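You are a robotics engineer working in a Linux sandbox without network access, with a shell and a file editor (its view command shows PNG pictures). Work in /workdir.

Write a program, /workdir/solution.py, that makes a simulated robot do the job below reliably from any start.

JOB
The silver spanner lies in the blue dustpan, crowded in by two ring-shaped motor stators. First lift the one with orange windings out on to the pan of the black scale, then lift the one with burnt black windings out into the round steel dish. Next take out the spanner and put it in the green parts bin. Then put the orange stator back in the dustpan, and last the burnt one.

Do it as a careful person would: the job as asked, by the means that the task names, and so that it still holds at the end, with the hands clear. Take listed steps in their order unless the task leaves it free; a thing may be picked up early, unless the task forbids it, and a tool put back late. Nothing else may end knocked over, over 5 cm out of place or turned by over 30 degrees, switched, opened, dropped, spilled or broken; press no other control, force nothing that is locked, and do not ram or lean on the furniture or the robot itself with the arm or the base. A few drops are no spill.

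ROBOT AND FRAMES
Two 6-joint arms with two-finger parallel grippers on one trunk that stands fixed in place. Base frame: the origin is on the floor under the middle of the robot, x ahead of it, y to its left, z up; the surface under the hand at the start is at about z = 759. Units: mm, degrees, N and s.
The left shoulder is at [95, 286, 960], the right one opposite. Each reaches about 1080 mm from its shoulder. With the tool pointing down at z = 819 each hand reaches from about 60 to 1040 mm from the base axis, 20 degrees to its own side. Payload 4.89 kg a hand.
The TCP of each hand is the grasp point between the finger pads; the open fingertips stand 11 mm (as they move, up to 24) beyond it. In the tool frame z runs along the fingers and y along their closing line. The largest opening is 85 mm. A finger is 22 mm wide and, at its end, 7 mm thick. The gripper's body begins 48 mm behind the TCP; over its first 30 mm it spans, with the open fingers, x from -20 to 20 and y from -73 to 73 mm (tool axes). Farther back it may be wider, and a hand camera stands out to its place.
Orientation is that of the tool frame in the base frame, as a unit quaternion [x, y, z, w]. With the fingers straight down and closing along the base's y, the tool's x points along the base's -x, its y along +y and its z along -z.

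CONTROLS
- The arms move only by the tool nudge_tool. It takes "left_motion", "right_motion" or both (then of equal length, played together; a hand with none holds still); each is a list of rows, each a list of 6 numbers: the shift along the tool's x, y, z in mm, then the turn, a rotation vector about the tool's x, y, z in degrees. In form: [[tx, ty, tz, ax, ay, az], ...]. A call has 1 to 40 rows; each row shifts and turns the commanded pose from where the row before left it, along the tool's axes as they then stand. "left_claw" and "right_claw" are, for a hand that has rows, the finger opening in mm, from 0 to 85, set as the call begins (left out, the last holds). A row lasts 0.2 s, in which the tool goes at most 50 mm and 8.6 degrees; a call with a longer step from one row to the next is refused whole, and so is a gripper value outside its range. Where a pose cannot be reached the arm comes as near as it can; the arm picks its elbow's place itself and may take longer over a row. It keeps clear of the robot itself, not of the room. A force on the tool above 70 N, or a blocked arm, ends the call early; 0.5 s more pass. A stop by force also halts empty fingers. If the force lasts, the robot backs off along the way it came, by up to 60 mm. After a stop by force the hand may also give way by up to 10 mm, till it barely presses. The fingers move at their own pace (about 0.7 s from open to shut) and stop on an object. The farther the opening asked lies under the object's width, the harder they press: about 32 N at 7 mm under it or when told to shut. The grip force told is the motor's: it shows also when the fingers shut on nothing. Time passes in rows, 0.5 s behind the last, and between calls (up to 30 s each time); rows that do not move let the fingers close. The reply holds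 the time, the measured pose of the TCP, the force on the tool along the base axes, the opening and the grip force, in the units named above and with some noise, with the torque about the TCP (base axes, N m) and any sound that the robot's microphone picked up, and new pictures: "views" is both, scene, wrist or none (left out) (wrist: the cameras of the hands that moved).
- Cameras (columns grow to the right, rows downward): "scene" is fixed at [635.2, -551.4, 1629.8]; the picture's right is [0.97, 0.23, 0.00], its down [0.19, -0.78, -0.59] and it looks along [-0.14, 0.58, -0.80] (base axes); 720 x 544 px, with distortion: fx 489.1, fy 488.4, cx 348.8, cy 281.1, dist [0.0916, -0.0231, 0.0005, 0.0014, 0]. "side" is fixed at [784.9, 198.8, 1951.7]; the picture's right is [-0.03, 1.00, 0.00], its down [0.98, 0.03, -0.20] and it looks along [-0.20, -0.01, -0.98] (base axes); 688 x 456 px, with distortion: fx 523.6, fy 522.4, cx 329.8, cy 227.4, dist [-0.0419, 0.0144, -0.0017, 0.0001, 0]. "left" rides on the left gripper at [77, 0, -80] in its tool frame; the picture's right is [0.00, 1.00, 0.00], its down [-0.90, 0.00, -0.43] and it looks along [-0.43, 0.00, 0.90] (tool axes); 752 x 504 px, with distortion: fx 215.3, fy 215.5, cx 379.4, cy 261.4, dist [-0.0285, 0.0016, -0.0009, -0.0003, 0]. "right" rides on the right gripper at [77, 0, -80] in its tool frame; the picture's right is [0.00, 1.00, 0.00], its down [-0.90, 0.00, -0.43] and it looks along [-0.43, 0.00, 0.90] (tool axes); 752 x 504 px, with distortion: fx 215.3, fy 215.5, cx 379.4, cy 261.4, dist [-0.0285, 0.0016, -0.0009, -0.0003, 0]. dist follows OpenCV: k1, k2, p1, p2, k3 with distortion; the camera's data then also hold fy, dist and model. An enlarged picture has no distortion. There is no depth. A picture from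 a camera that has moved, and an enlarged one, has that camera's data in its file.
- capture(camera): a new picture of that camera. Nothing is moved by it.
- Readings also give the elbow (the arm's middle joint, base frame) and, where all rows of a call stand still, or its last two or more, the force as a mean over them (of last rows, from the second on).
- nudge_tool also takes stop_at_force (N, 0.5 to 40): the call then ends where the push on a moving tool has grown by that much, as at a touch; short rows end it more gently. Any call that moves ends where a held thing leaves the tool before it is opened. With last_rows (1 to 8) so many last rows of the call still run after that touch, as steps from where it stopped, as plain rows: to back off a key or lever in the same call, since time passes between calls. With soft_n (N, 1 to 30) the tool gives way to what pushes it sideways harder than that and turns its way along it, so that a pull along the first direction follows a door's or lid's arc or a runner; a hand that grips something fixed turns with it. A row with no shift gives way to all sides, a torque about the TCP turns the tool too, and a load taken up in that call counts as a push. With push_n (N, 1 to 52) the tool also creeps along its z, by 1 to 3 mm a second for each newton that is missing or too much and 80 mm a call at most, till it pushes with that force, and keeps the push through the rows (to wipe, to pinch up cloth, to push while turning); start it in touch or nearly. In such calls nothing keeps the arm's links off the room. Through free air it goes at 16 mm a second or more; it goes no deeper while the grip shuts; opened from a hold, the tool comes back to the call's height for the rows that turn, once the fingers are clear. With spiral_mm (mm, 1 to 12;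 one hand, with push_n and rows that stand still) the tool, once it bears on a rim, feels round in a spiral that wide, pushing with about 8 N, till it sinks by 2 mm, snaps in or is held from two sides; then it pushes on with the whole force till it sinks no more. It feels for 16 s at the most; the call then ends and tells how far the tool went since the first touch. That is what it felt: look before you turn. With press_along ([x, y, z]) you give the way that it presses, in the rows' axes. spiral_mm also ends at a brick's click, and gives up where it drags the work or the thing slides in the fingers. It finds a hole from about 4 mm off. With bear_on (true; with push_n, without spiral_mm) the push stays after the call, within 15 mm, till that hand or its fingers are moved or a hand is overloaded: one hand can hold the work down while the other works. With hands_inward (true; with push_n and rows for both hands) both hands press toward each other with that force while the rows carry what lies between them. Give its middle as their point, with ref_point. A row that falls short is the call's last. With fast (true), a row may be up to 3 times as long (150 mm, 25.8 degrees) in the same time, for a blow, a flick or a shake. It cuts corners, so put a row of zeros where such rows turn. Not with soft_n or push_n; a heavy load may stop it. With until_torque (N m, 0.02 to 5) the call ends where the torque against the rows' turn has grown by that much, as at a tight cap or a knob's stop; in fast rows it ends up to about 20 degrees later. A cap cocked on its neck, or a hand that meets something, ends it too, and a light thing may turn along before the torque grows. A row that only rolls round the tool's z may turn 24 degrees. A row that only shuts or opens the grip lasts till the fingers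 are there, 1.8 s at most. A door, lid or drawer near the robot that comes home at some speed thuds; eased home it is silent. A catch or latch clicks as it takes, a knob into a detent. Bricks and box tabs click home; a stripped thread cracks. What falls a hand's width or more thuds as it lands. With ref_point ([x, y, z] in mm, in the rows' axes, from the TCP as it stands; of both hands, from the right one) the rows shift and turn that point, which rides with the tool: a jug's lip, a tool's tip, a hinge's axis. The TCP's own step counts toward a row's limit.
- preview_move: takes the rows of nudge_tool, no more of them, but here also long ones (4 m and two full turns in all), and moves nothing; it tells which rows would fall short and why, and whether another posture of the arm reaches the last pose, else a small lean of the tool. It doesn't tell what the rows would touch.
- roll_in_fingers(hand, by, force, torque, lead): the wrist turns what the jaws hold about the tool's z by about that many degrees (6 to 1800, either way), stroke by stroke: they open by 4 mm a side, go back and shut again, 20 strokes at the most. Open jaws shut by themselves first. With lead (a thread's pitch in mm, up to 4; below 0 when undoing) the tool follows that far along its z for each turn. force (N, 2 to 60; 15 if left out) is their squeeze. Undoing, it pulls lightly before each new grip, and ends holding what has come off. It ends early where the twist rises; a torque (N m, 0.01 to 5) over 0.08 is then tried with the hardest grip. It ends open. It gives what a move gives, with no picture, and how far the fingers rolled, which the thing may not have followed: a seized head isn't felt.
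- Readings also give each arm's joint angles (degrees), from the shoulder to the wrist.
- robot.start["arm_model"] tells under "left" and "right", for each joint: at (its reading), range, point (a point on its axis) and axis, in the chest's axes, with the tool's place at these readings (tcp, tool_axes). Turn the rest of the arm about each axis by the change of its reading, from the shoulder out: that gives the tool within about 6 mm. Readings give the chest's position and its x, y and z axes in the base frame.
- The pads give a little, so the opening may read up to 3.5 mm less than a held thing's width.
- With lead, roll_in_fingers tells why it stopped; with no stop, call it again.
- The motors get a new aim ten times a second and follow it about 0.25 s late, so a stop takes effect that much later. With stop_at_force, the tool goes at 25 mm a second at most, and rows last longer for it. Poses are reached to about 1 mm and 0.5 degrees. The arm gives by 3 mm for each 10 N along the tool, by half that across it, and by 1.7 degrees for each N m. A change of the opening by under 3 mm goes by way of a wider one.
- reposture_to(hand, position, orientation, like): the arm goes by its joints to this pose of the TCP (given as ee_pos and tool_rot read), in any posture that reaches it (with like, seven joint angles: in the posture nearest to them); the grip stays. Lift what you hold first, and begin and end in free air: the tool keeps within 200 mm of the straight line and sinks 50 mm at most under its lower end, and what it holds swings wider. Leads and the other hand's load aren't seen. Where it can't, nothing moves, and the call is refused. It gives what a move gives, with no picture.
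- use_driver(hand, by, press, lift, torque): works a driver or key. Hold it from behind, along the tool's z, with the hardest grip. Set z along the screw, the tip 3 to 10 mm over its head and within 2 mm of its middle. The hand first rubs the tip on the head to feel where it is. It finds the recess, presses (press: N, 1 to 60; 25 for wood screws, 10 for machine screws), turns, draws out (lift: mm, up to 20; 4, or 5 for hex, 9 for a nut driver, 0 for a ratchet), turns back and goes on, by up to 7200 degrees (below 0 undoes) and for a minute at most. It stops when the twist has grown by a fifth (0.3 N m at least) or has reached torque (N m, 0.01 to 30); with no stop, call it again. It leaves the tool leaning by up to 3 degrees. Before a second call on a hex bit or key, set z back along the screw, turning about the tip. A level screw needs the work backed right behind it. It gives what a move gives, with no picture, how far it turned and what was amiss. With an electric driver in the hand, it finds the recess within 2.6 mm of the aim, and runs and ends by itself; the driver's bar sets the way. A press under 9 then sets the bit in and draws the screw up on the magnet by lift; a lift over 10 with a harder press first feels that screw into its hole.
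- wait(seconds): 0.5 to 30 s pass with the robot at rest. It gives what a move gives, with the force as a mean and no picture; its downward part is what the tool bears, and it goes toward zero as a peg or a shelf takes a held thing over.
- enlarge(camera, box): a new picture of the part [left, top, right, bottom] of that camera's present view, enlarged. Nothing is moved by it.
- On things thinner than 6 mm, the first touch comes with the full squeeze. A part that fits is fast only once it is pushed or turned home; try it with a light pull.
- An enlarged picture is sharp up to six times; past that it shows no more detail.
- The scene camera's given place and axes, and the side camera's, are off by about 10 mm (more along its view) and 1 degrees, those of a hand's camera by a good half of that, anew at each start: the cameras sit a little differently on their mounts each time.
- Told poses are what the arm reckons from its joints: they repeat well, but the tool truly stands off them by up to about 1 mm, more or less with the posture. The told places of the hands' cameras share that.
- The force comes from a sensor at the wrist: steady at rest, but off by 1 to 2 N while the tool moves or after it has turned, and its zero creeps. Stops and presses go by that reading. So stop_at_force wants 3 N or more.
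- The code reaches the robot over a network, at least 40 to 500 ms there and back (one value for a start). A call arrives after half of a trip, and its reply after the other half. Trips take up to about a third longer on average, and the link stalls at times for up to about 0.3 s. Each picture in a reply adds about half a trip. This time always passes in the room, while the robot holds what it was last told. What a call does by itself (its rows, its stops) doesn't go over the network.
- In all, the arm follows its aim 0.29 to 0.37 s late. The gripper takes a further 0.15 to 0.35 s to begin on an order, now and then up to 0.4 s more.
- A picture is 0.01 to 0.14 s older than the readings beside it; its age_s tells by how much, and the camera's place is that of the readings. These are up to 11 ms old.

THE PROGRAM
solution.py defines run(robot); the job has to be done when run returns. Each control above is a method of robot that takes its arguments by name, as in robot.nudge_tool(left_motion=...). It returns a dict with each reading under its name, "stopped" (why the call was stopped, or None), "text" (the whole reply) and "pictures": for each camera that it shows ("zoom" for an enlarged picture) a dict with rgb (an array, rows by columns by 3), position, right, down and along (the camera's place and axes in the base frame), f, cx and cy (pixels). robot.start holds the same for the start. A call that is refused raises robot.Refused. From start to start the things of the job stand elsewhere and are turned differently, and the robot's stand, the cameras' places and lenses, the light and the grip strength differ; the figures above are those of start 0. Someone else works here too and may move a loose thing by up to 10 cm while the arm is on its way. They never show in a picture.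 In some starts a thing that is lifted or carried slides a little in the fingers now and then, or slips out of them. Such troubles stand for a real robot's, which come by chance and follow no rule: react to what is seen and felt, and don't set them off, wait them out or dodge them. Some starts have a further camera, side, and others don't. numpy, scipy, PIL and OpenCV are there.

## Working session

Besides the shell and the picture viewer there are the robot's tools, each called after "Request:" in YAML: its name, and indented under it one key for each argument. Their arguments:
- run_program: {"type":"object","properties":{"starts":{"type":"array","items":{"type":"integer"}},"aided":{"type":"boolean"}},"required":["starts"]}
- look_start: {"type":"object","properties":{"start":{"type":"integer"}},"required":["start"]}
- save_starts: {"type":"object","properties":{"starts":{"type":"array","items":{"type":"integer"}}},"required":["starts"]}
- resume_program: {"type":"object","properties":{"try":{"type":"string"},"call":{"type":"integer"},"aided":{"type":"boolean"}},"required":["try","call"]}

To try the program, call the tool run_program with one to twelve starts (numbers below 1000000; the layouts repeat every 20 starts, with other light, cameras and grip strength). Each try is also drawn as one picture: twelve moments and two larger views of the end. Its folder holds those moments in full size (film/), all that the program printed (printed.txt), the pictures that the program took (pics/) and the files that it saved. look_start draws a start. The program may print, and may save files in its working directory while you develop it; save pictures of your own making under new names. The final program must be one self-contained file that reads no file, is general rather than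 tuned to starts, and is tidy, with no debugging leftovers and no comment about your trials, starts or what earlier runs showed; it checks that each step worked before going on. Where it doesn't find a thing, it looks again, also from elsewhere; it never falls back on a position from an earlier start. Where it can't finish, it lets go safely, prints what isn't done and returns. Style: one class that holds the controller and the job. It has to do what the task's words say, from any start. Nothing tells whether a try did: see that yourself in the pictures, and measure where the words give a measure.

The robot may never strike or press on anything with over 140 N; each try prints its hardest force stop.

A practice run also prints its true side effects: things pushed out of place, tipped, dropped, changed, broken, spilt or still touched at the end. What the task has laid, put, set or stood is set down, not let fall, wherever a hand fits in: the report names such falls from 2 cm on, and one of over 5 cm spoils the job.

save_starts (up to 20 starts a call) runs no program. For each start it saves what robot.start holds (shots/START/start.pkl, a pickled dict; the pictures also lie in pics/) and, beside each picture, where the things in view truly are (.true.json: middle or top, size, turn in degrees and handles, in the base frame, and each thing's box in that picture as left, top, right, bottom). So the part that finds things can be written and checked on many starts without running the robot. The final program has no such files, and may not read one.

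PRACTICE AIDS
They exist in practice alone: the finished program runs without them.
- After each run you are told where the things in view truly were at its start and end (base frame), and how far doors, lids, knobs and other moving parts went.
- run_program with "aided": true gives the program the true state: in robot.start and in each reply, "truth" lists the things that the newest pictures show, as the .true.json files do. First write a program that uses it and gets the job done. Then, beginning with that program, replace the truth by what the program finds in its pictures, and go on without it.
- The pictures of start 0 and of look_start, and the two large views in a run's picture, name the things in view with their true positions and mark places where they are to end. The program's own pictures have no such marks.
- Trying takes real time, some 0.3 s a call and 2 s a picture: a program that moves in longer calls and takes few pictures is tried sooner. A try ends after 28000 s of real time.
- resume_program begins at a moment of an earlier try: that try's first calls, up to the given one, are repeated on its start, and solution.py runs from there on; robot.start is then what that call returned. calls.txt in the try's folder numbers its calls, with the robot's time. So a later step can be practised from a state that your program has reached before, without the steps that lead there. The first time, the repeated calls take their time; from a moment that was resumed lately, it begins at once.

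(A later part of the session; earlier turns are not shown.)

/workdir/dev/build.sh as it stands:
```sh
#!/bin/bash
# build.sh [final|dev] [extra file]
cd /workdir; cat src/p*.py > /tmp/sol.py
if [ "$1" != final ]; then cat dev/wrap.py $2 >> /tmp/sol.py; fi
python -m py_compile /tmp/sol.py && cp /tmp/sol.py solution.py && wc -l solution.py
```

```bash
cd /workdir && sed -n 331,640p src/p5*; cat dev/wrap.py
```

```text
        views = []
        self.use("right")
        for hand in ("left", "right"):
            self.use(hand)
            views.append(self.calibrate_camera())
            if not views[-1]:
                return False
        middle = self.things["dustpan"].pos
        for name, model in SHAPES.items():
            area = around(middle, 100) if model.loose or name == "dustpan" else around(middle + Y * 100, 200, 750)
            self.find(name, [views[0][0], views[0][2], views[1][0], views[1][2]], area)
        outline = np.vstack([corners(b) for b in placed(self.things["dustpan"], SHAPES["dustpan"].solids)])
        self.front, self.back = outline[:, 0].min(), outline[:, 0].max() - 8
        return all(name in self.things or self.locate(name) for name in SHAPES)

    # ------------------------------------------------------------ planning

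    def lies_in(self, name, target):
        model, thing = SHAPES[target], self.things[name]
        off = to_local(self.things[target], thing.pos) - model.middle - Z * SHAPES[name].rest
        if target == "bin":
            ends = to_local(self.things[target], to_world(thing, [X * 80, -X * 80]))
            return bool((abs(off[:2]) < model.room).all() and (abs(ends[ends[:, 2].argmin()]) < (113, 69, 25)).all())
        return bool((abs(off[:2]) < model.room).all() and abs(off[2]) < 6 and slope(thing.rot[:, 2]) < 8)

    def strain(self, tool, points):
        """The cost of a pose of the hand, for a stretched arm, a far-turned or leaning wrist and reaching out
        to the back; infinite where one of these goes too far."""
        stretch, points = self.stretch(self.hand, at_height(tool, self.CRUISE)), to_world(tool, points)
        awkward = abs(facing_of(tool)) > 130 or tool.rot[2, 2] > -0.5 or tool.rot[0, 2] < -0.42
        if stretch > self.FULL_STRETCH or awkward or not self.clear_of_walls(points):
            return np.inf
        return (0.3 * max(0, stretch - self.EASY_STRETCH) + 0.02 * abs(facing_of(tool)) + 0.1 * slope(tool.rot[:, 2])
                + 0.2 * max(0, points[:, 0].max() - self.back - 8))

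    def crowding(self, obstacles, points):
        """The cost of the points being near the obstacles; infinite where they would touch."""
        clearance = distance_to(obstacles, points)
        return np.inf if clearance < 1 else 3 * max(0, 6 - clearance) + 0.5 * max(0, self.AMPLE - clearance)

    def grasps(self, name):
        """The grasps that fit a thing as it lies, the best first, each with its cost."""
        obstacles = self.solids(without=[name]) + [box((0, 2000), (-2000, 2000), (0, BENCH))]
        off_the_floor = Z * (11 if name == "spanner" else 0)
        rated = []
        for grasp in SHAPES[name].grasps:
            tool, points = compose(self.things[name], grasp), hand_points(grasp.opening)
            cost = grasp.cost + self.strain(tool, points)
            if cost < np.inf:
                cost += self.crowding(obstacles, to_world(tool, points) + off_the_floor)
                cost += 12 * sum(is_near(tool, other, 10, 8) for other in self.vain)
            if cost < np.inf:
                rated.append((cost, grasp))
        return sorted(rated, key=lambda option: option[0])

    def seat(self, name, target, grasp, planned=None):
        """The best pose of the tool for setting the thing down in the target with this grasp: (cost, pose).
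        A planned pose is kept unless another is clearly better."""
        frame, model, thing = self.things[target], SHAPES[target], SHAPES[name]
        obstacles = self.solids(without=[name])
        points = np.vstack([hand_points(grasp.opening), to_local(grasp, surface_points(thing.solids))])
        upright = turn(X * 180 * (grasp.rot[2, 2] > 0))
        home = self.homes[name] if target == "dustpan" else model.middle
        facing = facing_of(compose(self.things[name], grasp))
        offsets = [0 * X] + [turn(Z * angle) @ X * reach for reach in (4, 8, 16, 30, 50, 75, 100) for angle in range(0, 360, 45)]
        options = [(self.strain(planned, points[::7]) - 6, planned)] if planned else []
        for offset, yaw in itertools.product(offsets, range(0, 360, model.seat_turn)):
            spot = np.array([*(home + offset)[:2], model.middle[2] + thing.rest])
            if (abs(spot - model.middle)[:2] < model.room - 8).all():
                tool = compose(compose(frame, pose(spot, turn(Z * yaw) @ upright)), grasp)
                options.append((0.4 * np.linalg.norm(offset) + 0.02 * abs(facing_of(tool) - facing) + self.strain(tool, points[::7]), tool))
        best = (np.inf, None)
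        for cost, tool in sorted(options, key=lambda option: option[0]):
            if cost >= best[0]:
                break
            cost += self.crowding(obstacles, to_world(tool, points) + Z * (self.AMPLE + 2))
            if cost < best[0]:
                best = (cost, tool)
        return best

    def plan(self, name, target):
        """The best grasp with which the thing can be both picked up and set down in the target, and its seat."""
        first = self.nearer_hand([self.things[name].pos, self.things[target].pos])
        for hand in sorted(self.SIDES, key=lambda hand: hand != first):
            self.use(hand)
            plans = []
            for cost, grasp in self.grasps(name):
                if len(plans) < 3 or cost < sorted(plan[0] for plan in plans)[0] and len(plans) < 12:
                    seat_cost, seat = self.seat(name, target, grasp)
                    if seat:
                        plans.append((cost + seat_cost, grasp, seat))
            for _, grasp, seat in sorted(plans, key=lambda plan: plan[0]):
                pick = compose(self.things[name], grasp)
                if self.can_follow(self.way_to(pick) + [at_height(pick, self.CRUISE), at_height(seat, self.CRUISE), seat]):
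                    return Record(grasp=grasp, pick=pick, target=target, seat=seat)
        print(f"No hand fits round the {name} as it lies and takes it to the {target}.")
        return None

    def plan_slide(self):
        """For a spanner that is hemmed in: the pose of the shut fingertips on its shaft, and the short slide
        that gives it the most room. None if there is no such thing."""
        thing, obstacles = self.things["spanner"], self.solids(without=["spanner"])
        walls = [b for b in obstacles if corners(b)[:, 2].max() > thing.pos[2]]
        body, points = surface_points(placed(thing, SHAPES["spanner"].solids)), hand_points(0)
        slides = [turn(Z * angle) @ X * self.SLIDE for angle in range(0, 360, 15)]
        slides = [slide for slide in slides if self.front < thing.pos[0] + slide[0] < self.back]
        slide = max(slides, default=None,
                    key=lambda slide: distance_to(walls, body + slide / 4) + distance_to(walls, thing.pos[None] + slide))
        options = []
        for along, facing, lean in itertools.product((0, -25, 25, -50, 50), range(-120, 121, 15), (0, 15, -15, 28, -28)):
            rot = hand_turned(facing, lean)
            lowest = rot[:, 2] * fingertip(0) - rot[:, 0] * 11 * np.sign(round(rot[2, 0], 2))
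            tool = pose(to_world(thing, X * along) + Z * 2 - lowest, rot)
            cost = 0.2 * abs(along) + self.strain(tool, points)
            if slide is not None and cost < np.inf:
                options.append((cost + sum(self.crowding(walls, to_world(tool, points) + slide * part) for part in (0, 1)), tool))
        cost, tool = min(options, key=lambda option: option[0], default=(np.inf, None))
        return Record(tool=tool, slide=slide) if cost < np.inf else None

    def route(self, start, goal):
        """Poses for carrying the load from the start to above the goal: low, and over as few things as may be."""
        heights = height_map(self.solids(), margin=18)
        load = surface_points(placed(self.load.frame, SHAPES[self.load.name].solids), 20)
        points = np.vstack([load, surface_points(hand_solids(self.width()), 20)])
        along = goal.pos[1] - start.pos[1]
        routes = []
        lanes = np.arange(self.front + 40, max(start.pos[0], goal.pos[0], self.front + 40) + 10, 10)
        for lane, slant in itertools.product(lanes, (1, 0)):
            bends = [shifted(end, [lane - end.pos[0], slant * np.sign(way) * min(abs(lane - end.pos[0]), abs(along) / 3), 0])
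                     for end, way in ((start, along), (goal, -along))]
            poses = [start] + trace(start, bends + [goal], 28)
            bodies = [to_world(at_height(tool, 0), points) for tool in poses]
            beneath = np.mean([heights(body[:len(load)]).max() - BENCH + 10 * max(0, body[:, 0].max() - self.back + 17) for body in bodies])
            length = np.linalg.norm(np.diff([tool.pos[:2] for tool in poses], axis=0), axis=1).sum()
            routes.append((sum(not self.clear_of_walls(body) for body in bodies), (beneath + 20) * length, poses, bodies))
        poses, bodies = min(routes, key=lambda route: route[:2])[2:]
        levels = [max((heights(body) - body[:, 2]).max() + 28, start.pos[2], goal.pos[2] + 28) for body in bodies]
        levels = np.maximum.accumulate([max(levels[index:index + 4]) for index in range(len(levels))])
        for index in range(len(levels) - 1, 0, -1):
            levels[index - 1] = max(levels[index - 1], levels[index] - 22)
        return [at_height(tool, level) for tool, level in zip(poses, levels)]

    # ------------------------------------------------------------ handling

    def holding(self):
        """Whether the load is still between the fingers. If not, it is to be looked for beneath them."""
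        width = self.load.grasp.width
        if 0.6 * width < self.width() < width + 9 and "left the tool" not in (self.state["stopped"] or ""):
            return True
        print(f"The {self.load.name} is not in the fingers.")
        self.let_go()
        self.state.update(self.robot.wait(seconds=1.0))
        return False

    def let_go(self):
        """Open the fingers and draw them off the load."""
        load, self.load = self.load, None
        self.things[load.name] = self.laid_flat(load.name, compose(self.tool(), load.frame))
        self.move([], opening=load.grasp.opening, rest=3)
        self.back_off()

    def back_off(self):
        tool = self.tool()
        clear = shifted(tool, way_out(tool) * 30)
        self.move([shifted(tool, way_out(tool) * 8), clear, at_height(clear, max(clear.pos[2], self.CRUISE))], step=30)

    def pick(self, name, grasp):
        """Take a last look from just above the thing, feel down around it and grip it."""
        planned = self.things[name]
        tool = compose(planned, grasp)
        if not self.go_to(shifted(tool, way_out(tool) * self.HOVER), opening=max(grasp.opening, 45)):
            return False
        view = self.close_view(self.wide_view(), planned.pos)
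        if self.shows(view, name) and not (self.find(name, [view], None) and np.linalg.norm(self.things[name].pos - planned.pos) < 6):
            print(f"The {name} is no longer seen where it was.")
            return False
        tool = compose(self.things[name], grasp)
        up = way_out(tool)
        self.move([shifted(tool, up * 55)], opening=grasp.opening, rest=1)
        if name == "spanner":
            touched = not self.move([shifted(tool, -up * 9)], step=3, stop_at_force=4)
            around_it = (self.tool().pos - tool.pos) @ up < 4.5
            if touched and around_it:
                self.move([shifted(self.tool(), up * 1.0)])
        else:
            self.move([tool], step=4, stop_at_force=6)
            around_it = (self.tool().pos - tool.pos) @ up < 5
        if not around_it:
            print(f"The fingers met something on their way down to the {name}.")
            self.back_off()
            return False
        self.move([], opening=0, rest=3)
        frame = relative(self.tool(), self.things[name])
        frame.pos[1] = to_local(grasp, 0 * X)[1]     # the closing fingers have centred it
        self.load = Record(name=name, frame=frame, origin=self.tool(),
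                           grasp=grasp_at(relative(frame, pose(0 * X)), grasp.opening, grasp.width, grasp.cost))
        return self.holding()

    def slide_free(self):
        """Draw the spanner away from a wall, under the shut fingertips."""
        plan = self.plan_slide()
        if not (plan and self.go_to(shifted(plan.tool, Z * 40), opening=0)):
            return
        self.move([shifted(plan.tool, -Z * 4)], step=3, stop_at_force=4)
        if self.tool().pos[2] < plan.tool.pos[2] + 4:
            pressing = shifted(self.tool(), -Z * 1.5)
            self.move([pressing, shifted(pressing, plan.slide)], step=4, stop_at_force=25)
        self.back_off()

    def carry(self, goal):
        """Bring the load to above the goal."""
        start = self.tool()
        lifted = shifted(start, way_out(start) * 8)
        poses = self.route(lifted, goal)
        self.move([lifted] + trace(lifted, poses[:1], 20) + poses[1:], rest=2)
        return self.holding() and self.arrived(poses[-1])

    def set_down(self, goal):
        """From above the goal, feel down till the load stands, and let go. False if it was lost or met something too high up."""
        light = self.load.name == "spanner"
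        z = self.tool().pos[2]
        self.move([at_height(goal, z), at_height(goal, min(z, goal.pos[2] + 50))], step=20, rest=1)
        if not self.holding():
            return False
        for force in (4, 8, 12) if light else (5, 5, 5):
            self.move([shifted(goal, -Z * 15)], step=4, stop_at_force=force)
            if not self.holding():
                return False
            if self.tool().pos[2] - goal.pos[2] < (10 if light else 22):
                self.let_go()
                return True
        print(f"The {self.load.name} met something on its way down.")
        return False

    def deliver(self, target, goal):
        """Carry the load to the target, look that this is still there, and set the load down in it."""
        name, grasp = self.load.name, self.load.grasp
        for _ in range(4):
            if not (goal and self.carry(goal)):
                break
            above, views, within = self.tool(), [self.wide_view()], relative(self.things[target], goal)
            if not self.find(target, views, around(self.things[target].pos, 130)):
                print(f"The {target} is no longer seen where it was.")
                break
            self.refresh(views, goal.pos, without=[target])
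            goal = self.seat(name, target, grasp, compose(self.things[target], within))[1]
            if goal and np.linalg.norm((goal.pos - above.pos)[:2]) < 12 and abs(facing_of(goal) - facing_of(above)) < 20:
                if self.set_down(goal) or not self.load:
                    return
                self.move([above], step=20)
        if self.load:
            self.unsure.add(target)
            self.put_back()

    def put_back(self):
        """Set the load down again where it was picked up, or failing that on whatever is beneath it."""
        origin = self.load.origin
        if self.carry(origin) and self.set_down(origin) or not self.load:
            return
        self.move([at_height(self.tool(), BENCH)], step=3.6, stop_at_force=6)
        self.let_go()

    def transfer(self, name, target):
        """Bring a thing into the target, and see that it lies there. If no grasp serves at both ends,
        the thing is first laid in the dustpan."""
        attempts = self.ATTEMPTS
        while (target not in self.unsure or self.locate(target)) and self.locate(name):
            if self.lies_in(name, target):
                return True
            if attempts <= 0:
                break
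            self.homes.setdefault(name, to_local(self.things["dustpan"], self.things[name].pos))
            plan = self.plan(name, target)
            if not plan and target != "dustpan" and not self.lies_in(name, "dustpan"):
                plan = self.plan(name, "dustpan")
            attempts -= 1 if plan else 3
            if plan and self.pick(name, plan.grasp):
                self.deliver(plan.target, plan.seat)
            elif plan:
                self.vain.append(plan.pick)
            elif name == "spanner":
                self.slide_free()
        return False

    # ------------------------------------------------------------ the job

    def run(self):
        undone = list(self.STEPS)
        try:
            if self.survey():
                while undone and self.transfer(*undone[0]):
                    print("Done: the {} to the {}.".format(*undone.pop(0)))
                if not undone:
                    undone = [step for step in self.STEPS[2:] if not (self.lies_in(*step) or self.transfer(*step))]
        except self.robot.Refused as refusal:
            print(f"The robot refused a call: {refusal}")
        if self.load:
            self.put_back()
        if self.hand:
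            self.park()
        for name, target in undone:
            print(f"Not done: the {name} to the {target}.")


def run(robot):
    SpannerJob(robot).run()


# ================= dev wrapper =================
import pickle as _pk, time as _time, traceback as _tb
_TN={'orange stator':'rewound stator','bin':'box for tested parts','scale':'scrap scale pan_top','dustpan':'dustpan_top','dish':'dish_top'}
def _true_pose(name,T):
    t=T.get(_TN.get(name,name))
    if t is None: return None
    rz=lambda a: turn(Z*a)
    if name=='scale': R=rz(t['yaw']+90); return pose(np.r_[t['top'][:2],BENCH]-R[:,0]*18,R)
    if name=='dustpan': return pose(np.r_[t['top'][:2],BENCH],rz(t['yaw']+90))
    if name=='dish': return pose(np.r_[t['top'][:2],BENCH])
    if name=='bin': return pose(np.r_[t['centre'][:2],BENCH],rz(t['yaw']-90))
    return pose(t['centre'],rz(t['yaw']+180))
class _Spy:
    def __init__(s,r):
        s.r=r; s.Refused=r.Refused; s.start=r.start; s.log=[('start',{},r.start)]; s.T={}; s.f=open('dev.txt','w'); s.t=0; s.job=None; s.hook=None; s.note(r.start)
    def say(s,*a): print(f'[{len(s.log):3d} {s.t:6.1f}]',*a,file=s.f,flush=True)
    def note(s,o):
        s.t=o.get('time_s',s.t)
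        for t in o.get('truth') or []:
            k=t['name']+('_top' if 'top' in t else ''); c=np.array(t.get('centre',t.get('top')))
            if k in s.T:
                c0=np.array(s.T[k].get('centre',s.T[k].get('top'))); held=s.job and s.job.load and _TN.get(s.job.load.name,s.job.load.name)==k
                if np.linalg.norm(c-c0)>4 and not held and c0[0]<960 and 'shield' not in k and 'bearing' not in k: s.say('EVENT moved',k,c0,'->',c,t['yaw'],t.get('tilt'))
            s.T[k]=t
    def __getattr__(s,n):
        def call(**k):
            if s.hook:
                o=s.hook(s,n,k)
                if o is not None: return o
            return s.raw(n,k)
        return call
    def raw(s,n,k):
        o=getattr(s.r,n)(**k); s.log.append((n,k,o)); s.note(o)
        h='left' if 'left_motion' in k else 'right'
        if n=='nudge_tool':
            s.say(' move',h[0],len(k[h+'_motion']),{a:b for a,b in k.items() if 'motion' not in a},o[h+'_ee_pos'],'w',o[h+'_width'],'F',o[h+'_force'],(o['stopped'] or '')[:75],*['SOUND '+str(o[x]) for x in o if 'sound' in x])
            j=s.job
            if j and j.load and o.get('truth'):
                t=s.T[_TN.get(j.load.name,j.load.name)]; tool=pose(o[h+'_ee_pos'],Rotation.from_quat(o[h+'_tool_rot']).as_matrix())
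                s.say('   inhand',np.round(to_local(tool,t['centre'])-j.load.frame.pos),'tilt',t['tilt'])
        if n=='preview_move': s.say(' preview',o['text'][:160].replace('\n',' '))
        return o
_print=print
class _Dev(SpannerJob):
    def find(s,name,views,area,in_depth=False):
        t0=_time.process_time(); s._q=[]; ok=super().find(name,views,area,in_depth); t=_true_pose(name,s.robot.T); f=s.things.get(name)
        q=sorted(s._q,key=lambda x:-x.quality); top=q[0] if q else None
        rival=next((x for x in q if np.linalg.norm(x.pos-top.pos)>12),None)
        msg=f'find {name} n{len(views)} {"deep" if in_depth else ""} {"OK" if ok else "MISS"} q {top.quality:.2f} rival {rival.quality if rival else 0:.2f} tried {len(q)}' if q else 'find none'
        if t and top: msg+=f' err {np.round(top.pos-t.pos,1)} yaw {wrap(heading(top.rot[:,0])-heading(t.rot[:,0]),SHAPES[name].period or 1e-3):.1f} tilt {slope(top.rot[:,2]):.0f}'+(' BAD' if ok and np.linalg.norm(top.pos-t.pos)>6 else '')
        elif top: msg+=f' at {np.round(top.pos,1)} yaw {heading(top.rot[:,0]):.0f} tilt {slope(top.rot[:,2]):.0f}'
        s.robot.say(msg,f'{_time.process_time()-t0:.1f}s'); return ok
    def match(s,*a):
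        f=super().match(*a); s._q.append(f); return f
    def calibrate_camera(s):
        v=super().calibrate_camera(); s.robot.say('mount',s.hand,np.round(s.mounts[s.hand],2),len(v)); return v
    def plan(s,name,target):
        t0=_time.process_time(); P=super().plan(name,target)
        if P:
            g=P.grasp
            p=compose(s.things[name],g); c,q=s.seat(name,target,g)
            s.robot.say('plan',name,target,s.hand,'grasp',np.round(g.pos),g.opening,f'facing {facing_of(p):.0f} slope {slope(p.rot[:,2]):.0f} -> seat',np.round(q.pos),f'facing {facing_of(q):.0f} cost {c:.1f} {_time.process_time()-t0:.1f}s')
        return P
def run(robot):
    global print
    spy=_Spy(robot); job=_Dev(spy); spy.job=job
    def print(*a,**k):
        if 'file' not in k: spy.say('PRINT',*a)
        _print(*a,**k)
    if '_setup' in globals(): _setup(spy,job)
    try: job.run()
    except Exception: spy.say('CRASH',_tb.format_exc()); _print('CRASH',_tb.format_exc()[-600:])
    finally: _pk.dump(spy.log,open('log.pkl','wb'))
```

```bash
cd /workdir && dev/build.sh dev && cp -r src /tmp/src_v3
```

```text
1264 solution.py
```

Request:
run_program:
  starts: [202,203,207,215,204,206,209,213]
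  aided: true

```text
start 202: the program ran to its end; ended at 347 s after 200 calls; force stops 0; side effects: none; picture: runs/014_start202/film.png
truly, at the start (base frame, mm): rewound stator middle [702.0, -117.0, 786.0], turned -90.0 degrees; scrap scale pan top [640.0, -417.0, 777.0], turned -90.0 degrees; burnt stator middle [602.0, -117.0, 786.0], turned -90.0 degrees; dish top [597.0, 228.0, 773.0], turned 167.0 degrees; spanner middle [652.0, -127.0, 768.0], turned -90.0 degrees; box for tested parts middle [769.0, 472.0, 823.0], turned 58.0 degrees; dustpan top [652.0, -117.0, 764.0], turned -90.0 degrees; steel parts dish middle [597.0, 228.0, 780.0], turned 167.0 degrees; scrap scale middle [622.0, -417.0, 768.0], turned -90.0 degrees; scrap scale tare button middle [536.0, -472.0, 778.0], slid to -0.0 (shut 0.0, open 2.0)
truly, at the end (base frame, mm): rewound stator middle [702.0, -116.0, 786.0], turned -90.0 degrees; scrap scale pan top [640.0, -417.0, 777.0], turned -90.0 degrees; burnt stator middle [603.0, -113.0, 786.0], turned -91.0 degrees; dish top [597.0, 228.0, 773.0], turned 167.0 degrees; spanner middle [770.0, 475.0, 768.0], turned -31.0 degrees; box for tested parts middle [769.0, 472.0, 823.0], turned 58.0 degrees; dustpan top [652.0, -117.0, 764.0], turned -90.0 degrees; scrap scale tare button middle [536.0, -472.0, 778.0], slid to -0.0 (shut 0.0, open 2.0); scrap scale middle [622.0, -417.0, 768.0], turned -90.0 degrees
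truly, parts that move: scrap scale tare button slides from 0 (shut) to 2 (open) mm: -0 at the start, -0 to -0 on the way, -0 at the end; left front guard clip turns from 0 (shut) to 90 (open) degrees: 90 at the start, 90 to 90 on the way, 90 at the end; meter switch turns from 0 (shut) to 90 (open) degrees: 0 at the start, 0 to 0 on the way, 0 at the end; press ram slides from 0 (shut) to 44 (open) mm: -0 at the start, -0 to -0 on the way, -0 at the end; press lever turns from 0 (shut) to 115 (open) degrees: -0 at the start, -0 to -0 on the way, -0 at the end
Done: the orange stator to the scale.
Done: the burnt stator to the dish.
Done: the spanner to the bin.
Done: the orange stator to the dustpan.
Done: the burnt stator to the dustpan.

start 203: the program ran to its end; ended at 302 s after 170 calls; force stops 0; side effects: none; picture: runs/014_start203/film.png
truly, at the start (base frame, mm): rewound stator middle [802.0, -17.0, 786.0], turned -90.0 degrees; scrap scale pan top [740.0, -317.0, 777.0], turned -90.0 degrees; burnt stator middle [702.0, -17.0, 786.0], turned -90.0 degrees; dish top [752.0, 243.0, 773.0], turned -90.0 degrees; spanner middle [752.0, -27.0, 768.0], turned -90.0 degrees; box for tested parts middle [836.0, 484.0, 821.0], turned -59.0 degrees; dustpan top [752.0, -17.0, 764.0], turned -90.0 degrees; steel parts dish middle [752.0, 243.0, 780.0], turned -90.0 degrees
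truly, at the end (base frame, mm): rewound stator middle [804.0, -16.0, 786.0], turned -90.0 degrees; scrap scale pan top [740.0, -317.0, 777.0], turned -90.0 degrees; burnt stator middle [702.0, -18.0, 786.0], turned -90.0 degrees; dish top [752.0, 243.0, 773.0], turned -90.0 degrees; spanner middle [834.0, 482.0, 767.0], turned -149.0 degrees; box for tested parts middle [836.0, 484.0, 821.0], turned -59.0 degrees; dustpan top [752.0, -18.0, 764.0], turned -90.0 degrees; scrap scale tare button middle [636.0, -372.0, 778.0], slid to -0.0 (shut 0.0, open 2.0)
truly, parts that move: scrap scale tare button slides from 0 (shut) to 2 (open) mm: -0 at the start, -0 to -0 on the way, -0 at the end; meter switch turns from 0 (shut) to 90 (open) degrees: 0 at the start, 0 to 0 on the way, 0 at the end; left front guard clip turns from 0 (shut) to 90 (open) degrees: 90 at the start, 90 to 90 on the way, 90 at the end; press ram slides from 0 (shut) to 44 (open) mm: -0 at the start, -0 to -0 on the way, -0 at the end; press lever turns from 0 (shut) to 115 (open) degrees: -0 at the start, -0 to -0 on the way, -0 at the end
Done: the orange stator to the scale.
Done: the burnt stator to the dish.
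Done: the spanner to the bin.
Done: the orange stator to the dustpan.
Done: the burnt stator to the dustpan.

start 207: the program ran to its end; ended at 341 s after 174 calls; force stops 0; side effects: none; picture: runs/014_start207/film.png
truly, at the start (base frame, mm): rewound stator middle [802.0, 104.0, 786.0], turned -90.0 degrees; scrap scale pan top [740.0, -196.0, 777.0], turned -90.0 degrees; burnt stator middle [702.0, 104.0, 786.0], turned -90.0 degrees; dish top [774.0, 420.0, 773.0], turned -177.0 degrees; spanner middle [752.0, 94.0, 768.0], turned -90.0 degrees; box for tested parts middle [721.0, 666.0, 821.0], turned -67.0 degrees; dustpan top [752.0, 104.0, 764.0], turned -90.0 degrees; scrap scale tare button middle [636.0, -251.0, 778.0], slid to -0.0 (shut 0.0, open 2.0); scrap scale middle [722.0, -196.0, 768.0], turned -90.0 degrees; steel parts dish middle [774.0, 420.0, 780.0], turned -177.0 degrees
truly, at the end (base frame, mm): rewound stator middle [803.0, 106.0, 786.0], turned -90.0 degrees; scrap scale pan top [740.0, -196.0, 777.0], turned -90.0 degrees; burnt stator middle [703.0, 104.0, 786.0], turned -90.0 degrees; dish top [774.0, 420.0, 773.0], turned -177.0 degrees; spanner middle [728.0, 667.0, 767.0], turned -156.0 degrees; box for tested parts middle [721.0, 666.0, 821.0], turned -67.0 degrees; dustpan top [752.0, 104.0, 764.0], turned -90.0 degrees
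truly, parts that move: scrap scale tare button slides from 0 (shut) to 2 (open) mm: -0 at the start, -0 to -0 on the way, -0 at the end; left front guard clip turns from 0 (shut) to 90 (open) degrees: 90 at the start, 90 to 90 on the way, 90 at the end; meter switch turns from 0 (shut) to 90 (open) degrees: 0 at the start, 0 to 0 on the way, 0 at the end; press ram slides from 0 (shut) to 44 (open) mm: -0 at the start, -0 to -0 on the way, -0 at the end
Done: the orange stator to the scale.
Done: the burnt stator to the dish.
Done: the spanner to the bin.
Done: the orange stator to the dustpan.
Done: the burnt stator to the dustpan.

start 215: the program ran to its end; ended at 325 s after 170 calls; force stops 0; side effects: none; picture: runs/014_start215/film.png
truly, at the start (base frame, mm): rewound stator middle [752.0, 83.0, 786.0], turned -90.0 degrees; scrap scale pan top [690.0, -217.0, 777.0], turned -90.0 degrees; burnt stator middle [652.0, 83.0, 786.0], turned -90.0 degrees; dish top [702.0, 343.0, 773.0], turned -90.0 degrees; spanner middle [702.0, 73.0, 768.0], turned -90.0 degrees; box for tested parts middle [665.0, 623.0, 821.0], turned -18.0 degrees; dustpan top [702.0, 83.0, 764.0], turned -90.0 degrees; steel parts dish middle [702.0, 343.0, 780.0], turned -90.0 degrees; scrap scale tare button middle [586.0, -272.0, 778.0], slid to -0.0 (shut 0.0, open 2.0)
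truly, at the end (base frame, mm): rewound stator middle [754.0, 84.0, 786.0], turned -90.0 degrees; scrap scale pan top [690.0, -217.0, 777.0], turned -90.0 degrees; burnt stator middle [654.0, 85.0, 786.0], turned -91.0 degrees; dish top [702.0, 343.0, 773.0], turned -90.0 degrees; spanner middle [666.0, 626.0, 767.0], turned -108.0 degrees; box for tested parts middle [665.0, 623.0, 821.0], turned -18.0 degrees; dustpan top [702.0, 83.0, 764.0], turned -90.0 degrees
truly, parts that move: scrap scale tare button slides from 0 (shut) to 2 (open) mm: -0 at the start, -0 to -0 on the way, -0 at the end; left front guard clip turns from 0 (shut) to 90 (open) degrees: 90 at the start, 90 to 90 on the way, 90 at the end; press ram slides from 0 (shut) to 44 (open) mm: -0 at the start, -0 to -0 on the way, -0 at the end
Done: the orange stator to the scale.
Done: the burnt stator to the dish.
Done: the spanner to the bin.
Done: the orange stator to the dustpan.
Done: the burnt stator to the dustpan.

start 204: the program ran to its end; ended at 300 s after 170 calls; force stops 0; side effects: none; picture: runs/014_start204/film.png
truly, at the start (base frame, mm): rewound stator middle [738.0, -80.0, 786.0], turned -90.0 degrees; scrap scale pan top [676.0, -380.0, 777.0], turned -90.0 degrees; burnt stator middle [638.0, -80.0, 786.0], turned -90.0 degrees; dish top [688.0, 180.0, 773.0], turned -90.0 degrees; spanner middle [688.0, -90.0, 769.0], turned -90.0 degrees; box for tested parts middle [729.0, 459.0, 821.0], turned 116.0 degrees; dustpan top [688.0, -80.0, 765.0], turned -90.0 degrees; scrap scale middle [658.0, -380.0, 768.0], turned -90.0 degrees; scrap scale tare button middle [572.0, -435.0, 778.0], slid to -0.0 (shut 0.0, open 2.0); dustpan middle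 [688.0, -42.0, 791.0], turned -90.0 degrees; steel parts dish middle [688.0, 180.0, 780.0], turned -90.0 degrees
truly, at the end (base frame, mm): rewound stator middle [738.0, -80.0, 786.0], turned -90.0 degrees; scrap scale pan top [676.0, -380.0, 777.0], turned -90.0 degrees; burnt stator middle [639.0, -79.0, 786.0], turned -90.0 degrees; dish top [688.0, 180.0, 773.0], turned -90.0 degrees; spanner middle [728.0, 458.0, 767.0], turned -153.0 degrees; box for tested parts middle [729.0, 459.0, 821.0], turned 116.0 degrees; dustpan top [688.0, -80.0, 765.0], turned -90.0 degrees; scrap scale tare button middle [572.0, -435.0, 778.0], slid to -0.0 (shut 0.0, open 2.0); scrap scale middle [658.0, -380.0, 768.0], turned -90.0 degrees
truly, parts that move: scrap scale tare button slides from 0 (shut) to 2 (open) mm: -0 at the start, -0 to -0 on the way, -0 at the end; left front guard clip turns from 0 (shut) to 90 (open) degrees: 90 at the start, 90 to 90 on the way, 90 at the end; meter switch turns from 0 (shut) to 90 (open) degrees: 0 at the start, 0 to 0 on the way, 0 at the end; press ram slides from 0 (shut) to 44 (open) mm: -0 at the start, -0 to -0 on the way, -0 at the end; press lever turns from 0 (shut) to 115 (open) degrees: -0 at the start, -0 to -0 on the way, -0 at the end
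Done: the orange stator to the scale.
Done: the burnt stator to the dish.
Done: the spanner to the bin.
Done: the orange stator to the dustpan.
Done: the burnt stator to the dustpan.

start 206: the program ran to its end; ended at 370 s after 176 calls; force stops 0; side effects: none; picture: runs/014_start206/film.png
truly, at the start (base frame, mm): rewound stator middle [702.0, 126.0, 786.0], turned -90.0 degrees; scrap scale pan top [640.0, -174.0, 777.0], turned -90.0 degrees; burnt stator middle [602.0, 126.0, 786.0], turned -90.0 degrees; dish top [703.0, 451.0, 773.0], turned 77.0 degrees; spanner middle [652.0, 116.0, 768.0], turned -90.0 degrees; box for tested parts middle [595.0, 711.0, 821.0], turned -116.0 degrees; dustpan top [652.0, 126.0, 764.0], turned -90.0 degrees; steel parts dish middle [703.0, 451.0, 780.0], turned 77.0 degrees; dustpan middle [652.0, 164.0, 791.0], turned -90.0 degrees
truly, at the end (base frame, mm): rewound stator middle [703.0, 126.0, 786.0], turned -90.0 degrees; scrap scale pan top [640.0, -174.0, 777.0], turned -90.0 degrees; burnt stator middle [603.0, 125.0, 786.0], turned -91.0 degrees; dish top [703.0, 451.0, 773.0], turned 77.0 degrees; spanner middle [663.0, 739.0, 767.0], turned -26.0 degrees; box for tested parts middle [647.0, 747.0, 821.0], turned -116.0 degrees; dustpan top [652.0, 126.0, 764.0], turned -90.0 degrees; steel parts dish middle [703.0, 451.0, 780.0], turned 77.0 degrees
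truly, parts that move: left front guard clip turns from 0 (shut) to 90 (open) degrees: 90 at the start, 90 to 90 on the way, 90 at the end; scrap scale tare button slides from 0 (shut) to 2 (open) mm: -0 at the start, -0 to -0 on the way, -0 at the end; press ram slides from 0 (shut) to 44 (open) mm: -0 at the start, -0 to -0 on the way, -0 at the end; press lever turns from 0 (shut) to 115 (open) degrees: -0 at the start, -0 to -0 on the way, -0 at the end
Done: the orange stator to the scale.
Done: the burnt stator to the dish.
Done: the spanner to the bin.
Done: the orange stator to the dustpan.
Done: the burnt stator to the dustpan.

start 209: the program ran to its end; ended at 324 s after 174 calls; force stops 0; side effects: none; picture: runs/014_start209/film.png
truly, at the start (base frame, mm): rewound stator middle [802.0, 65.0, 786.0], turned -90.0 degrees; scrap scale pan top [740.0, -235.0, 777.0], turned -90.0 degrees; burnt stator middle [702.0, 65.0, 786.0], turned -90.0 degrees; dish top [752.0, 325.0, 773.0], turned -90.0 degrees; spanner middle [752.0, 55.0, 768.0], turned -90.0 degrees; box for tested parts middle [803.0, 606.0, 821.0], turned -144.0 degrees; dustpan top [752.0, 65.0, 764.0], turned -90.0 degrees; steel parts dish middle [752.0, 325.0, 780.0], turned -90.0 degrees
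truly, at the end (base frame, mm): rewound stator middle [802.0, 65.0, 786.0], turned -90.0 degrees; scrap scale pan top [740.0, -235.0, 777.0], turned -90.0 degrees; burnt stator middle [702.0, 66.0, 786.0], turned -90.0 degrees; dish top [752.0, 325.0, 773.0], turned -90.0 degrees; spanner middle [804.0, 607.0, 767.0], turned -53.0 degrees; box for tested parts middle [803.0, 606.0, 821.0], turned -144.0 degrees; dustpan top [752.0, 65.0, 764.0], turned -90.0 degrees
truly, parts that move: left front guard clip turns from 0 (shut) to 90 (open) degrees: 90 at the start, 90 to 90 on the way, 90 at the end; scrap scale tare button slides from 0 (shut) to 2 (open) mm: -0 at the start, -0 to -0 on the way, -0 at the end; meter switch turns from 0 (shut) to 90 (open) degrees: 0 at the start, 0 to 0 on the way, 0 at the end; press ram slides from 0 (shut) to 44 (open) mm: -0 at the start, -0 to -0 on the way, -0 at the end; press lever turns from 0 (shut) to 115 (open) degrees: -0 at the start, -0 to -0 on the way, -0 at the end
Done: the orange stator to the scale.
Done: the burnt stator to the dish.
Done: the spanner to the bin.
Done: the orange stator to the dustpan.
Done: the burnt stator to the dustpan.

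start 213: the program ran to its end; ended at 347 s after 170 calls; force stops 0; side effects: none; picture: runs/014_start213/film.png
truly, at the start (base frame, mm): rewound stator middle [702.0, 41.0, 786.0], turned -90.0 degrees; scrap scale pan top [640.0, -259.0, 777.0], turned -90.0 degrees; burnt stator middle [602.0, 41.0, 786.0], turned -90.0 degrees; dish top [652.0, 301.0, 773.0], turned -90.0 degrees; spanner middle [652.0, 31.0, 768.0], turned -90.0 degrees; box for tested parts middle [651.0, 625.0, 821.0], turned -70.0 degrees; dustpan top [652.0, 41.0, 764.0], turned -90.0 degrees; steel parts dish middle [652.0, 301.0, 780.0], turned -90.0 degrees
truly, at the end (base frame, mm): rewound stator middle [703.0, 41.0, 786.0], turned -90.0 degrees; scrap scale pan top [640.0, -259.0, 777.0], turned -90.0 degrees; burnt stator middle [601.0, 43.0, 786.0], turned -91.0 degrees; dish top [652.0, 301.0, 773.0], turned -90.0 degrees; spanner middle [652.0, 626.0, 767.0], turned -159.0 degrees; box for tested parts middle [651.0, 625.0, 821.0], turned -70.0 degrees; dustpan top [652.0, 41.0, 764.0], turned -90.0 degrees; scrap scale tare button middle [536.0, -314.0, 778.0], slid to -0.0 (shut 0.0, open 2.0)
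truly, parts that move: scrap scale tare button slides from 0 (shut) to 2 (open) mm: -0 at the start, -0 to -0 on the way, -0 at the end; left front guard clip turns from 0 (shut) to 90 (open) degrees: 90 at the start, 90 to 90 on the way, 90 at the end; meter switch turns from 0 (shut) to 90 (open) degrees: 0 at the start, 0 to 0 on the way, 0 at the end; press ram slides from 0 (shut) to 44 (open) mm: -0 at the start, -0 to -0 on the way, -0 at the end
Done: the orange stator to the scale.
Done: the burnt stator to the dish.
Done: the spanner to the bin.
Done: the orange stator to the dustpan.
Done: the burnt stator to the dustpan.
```

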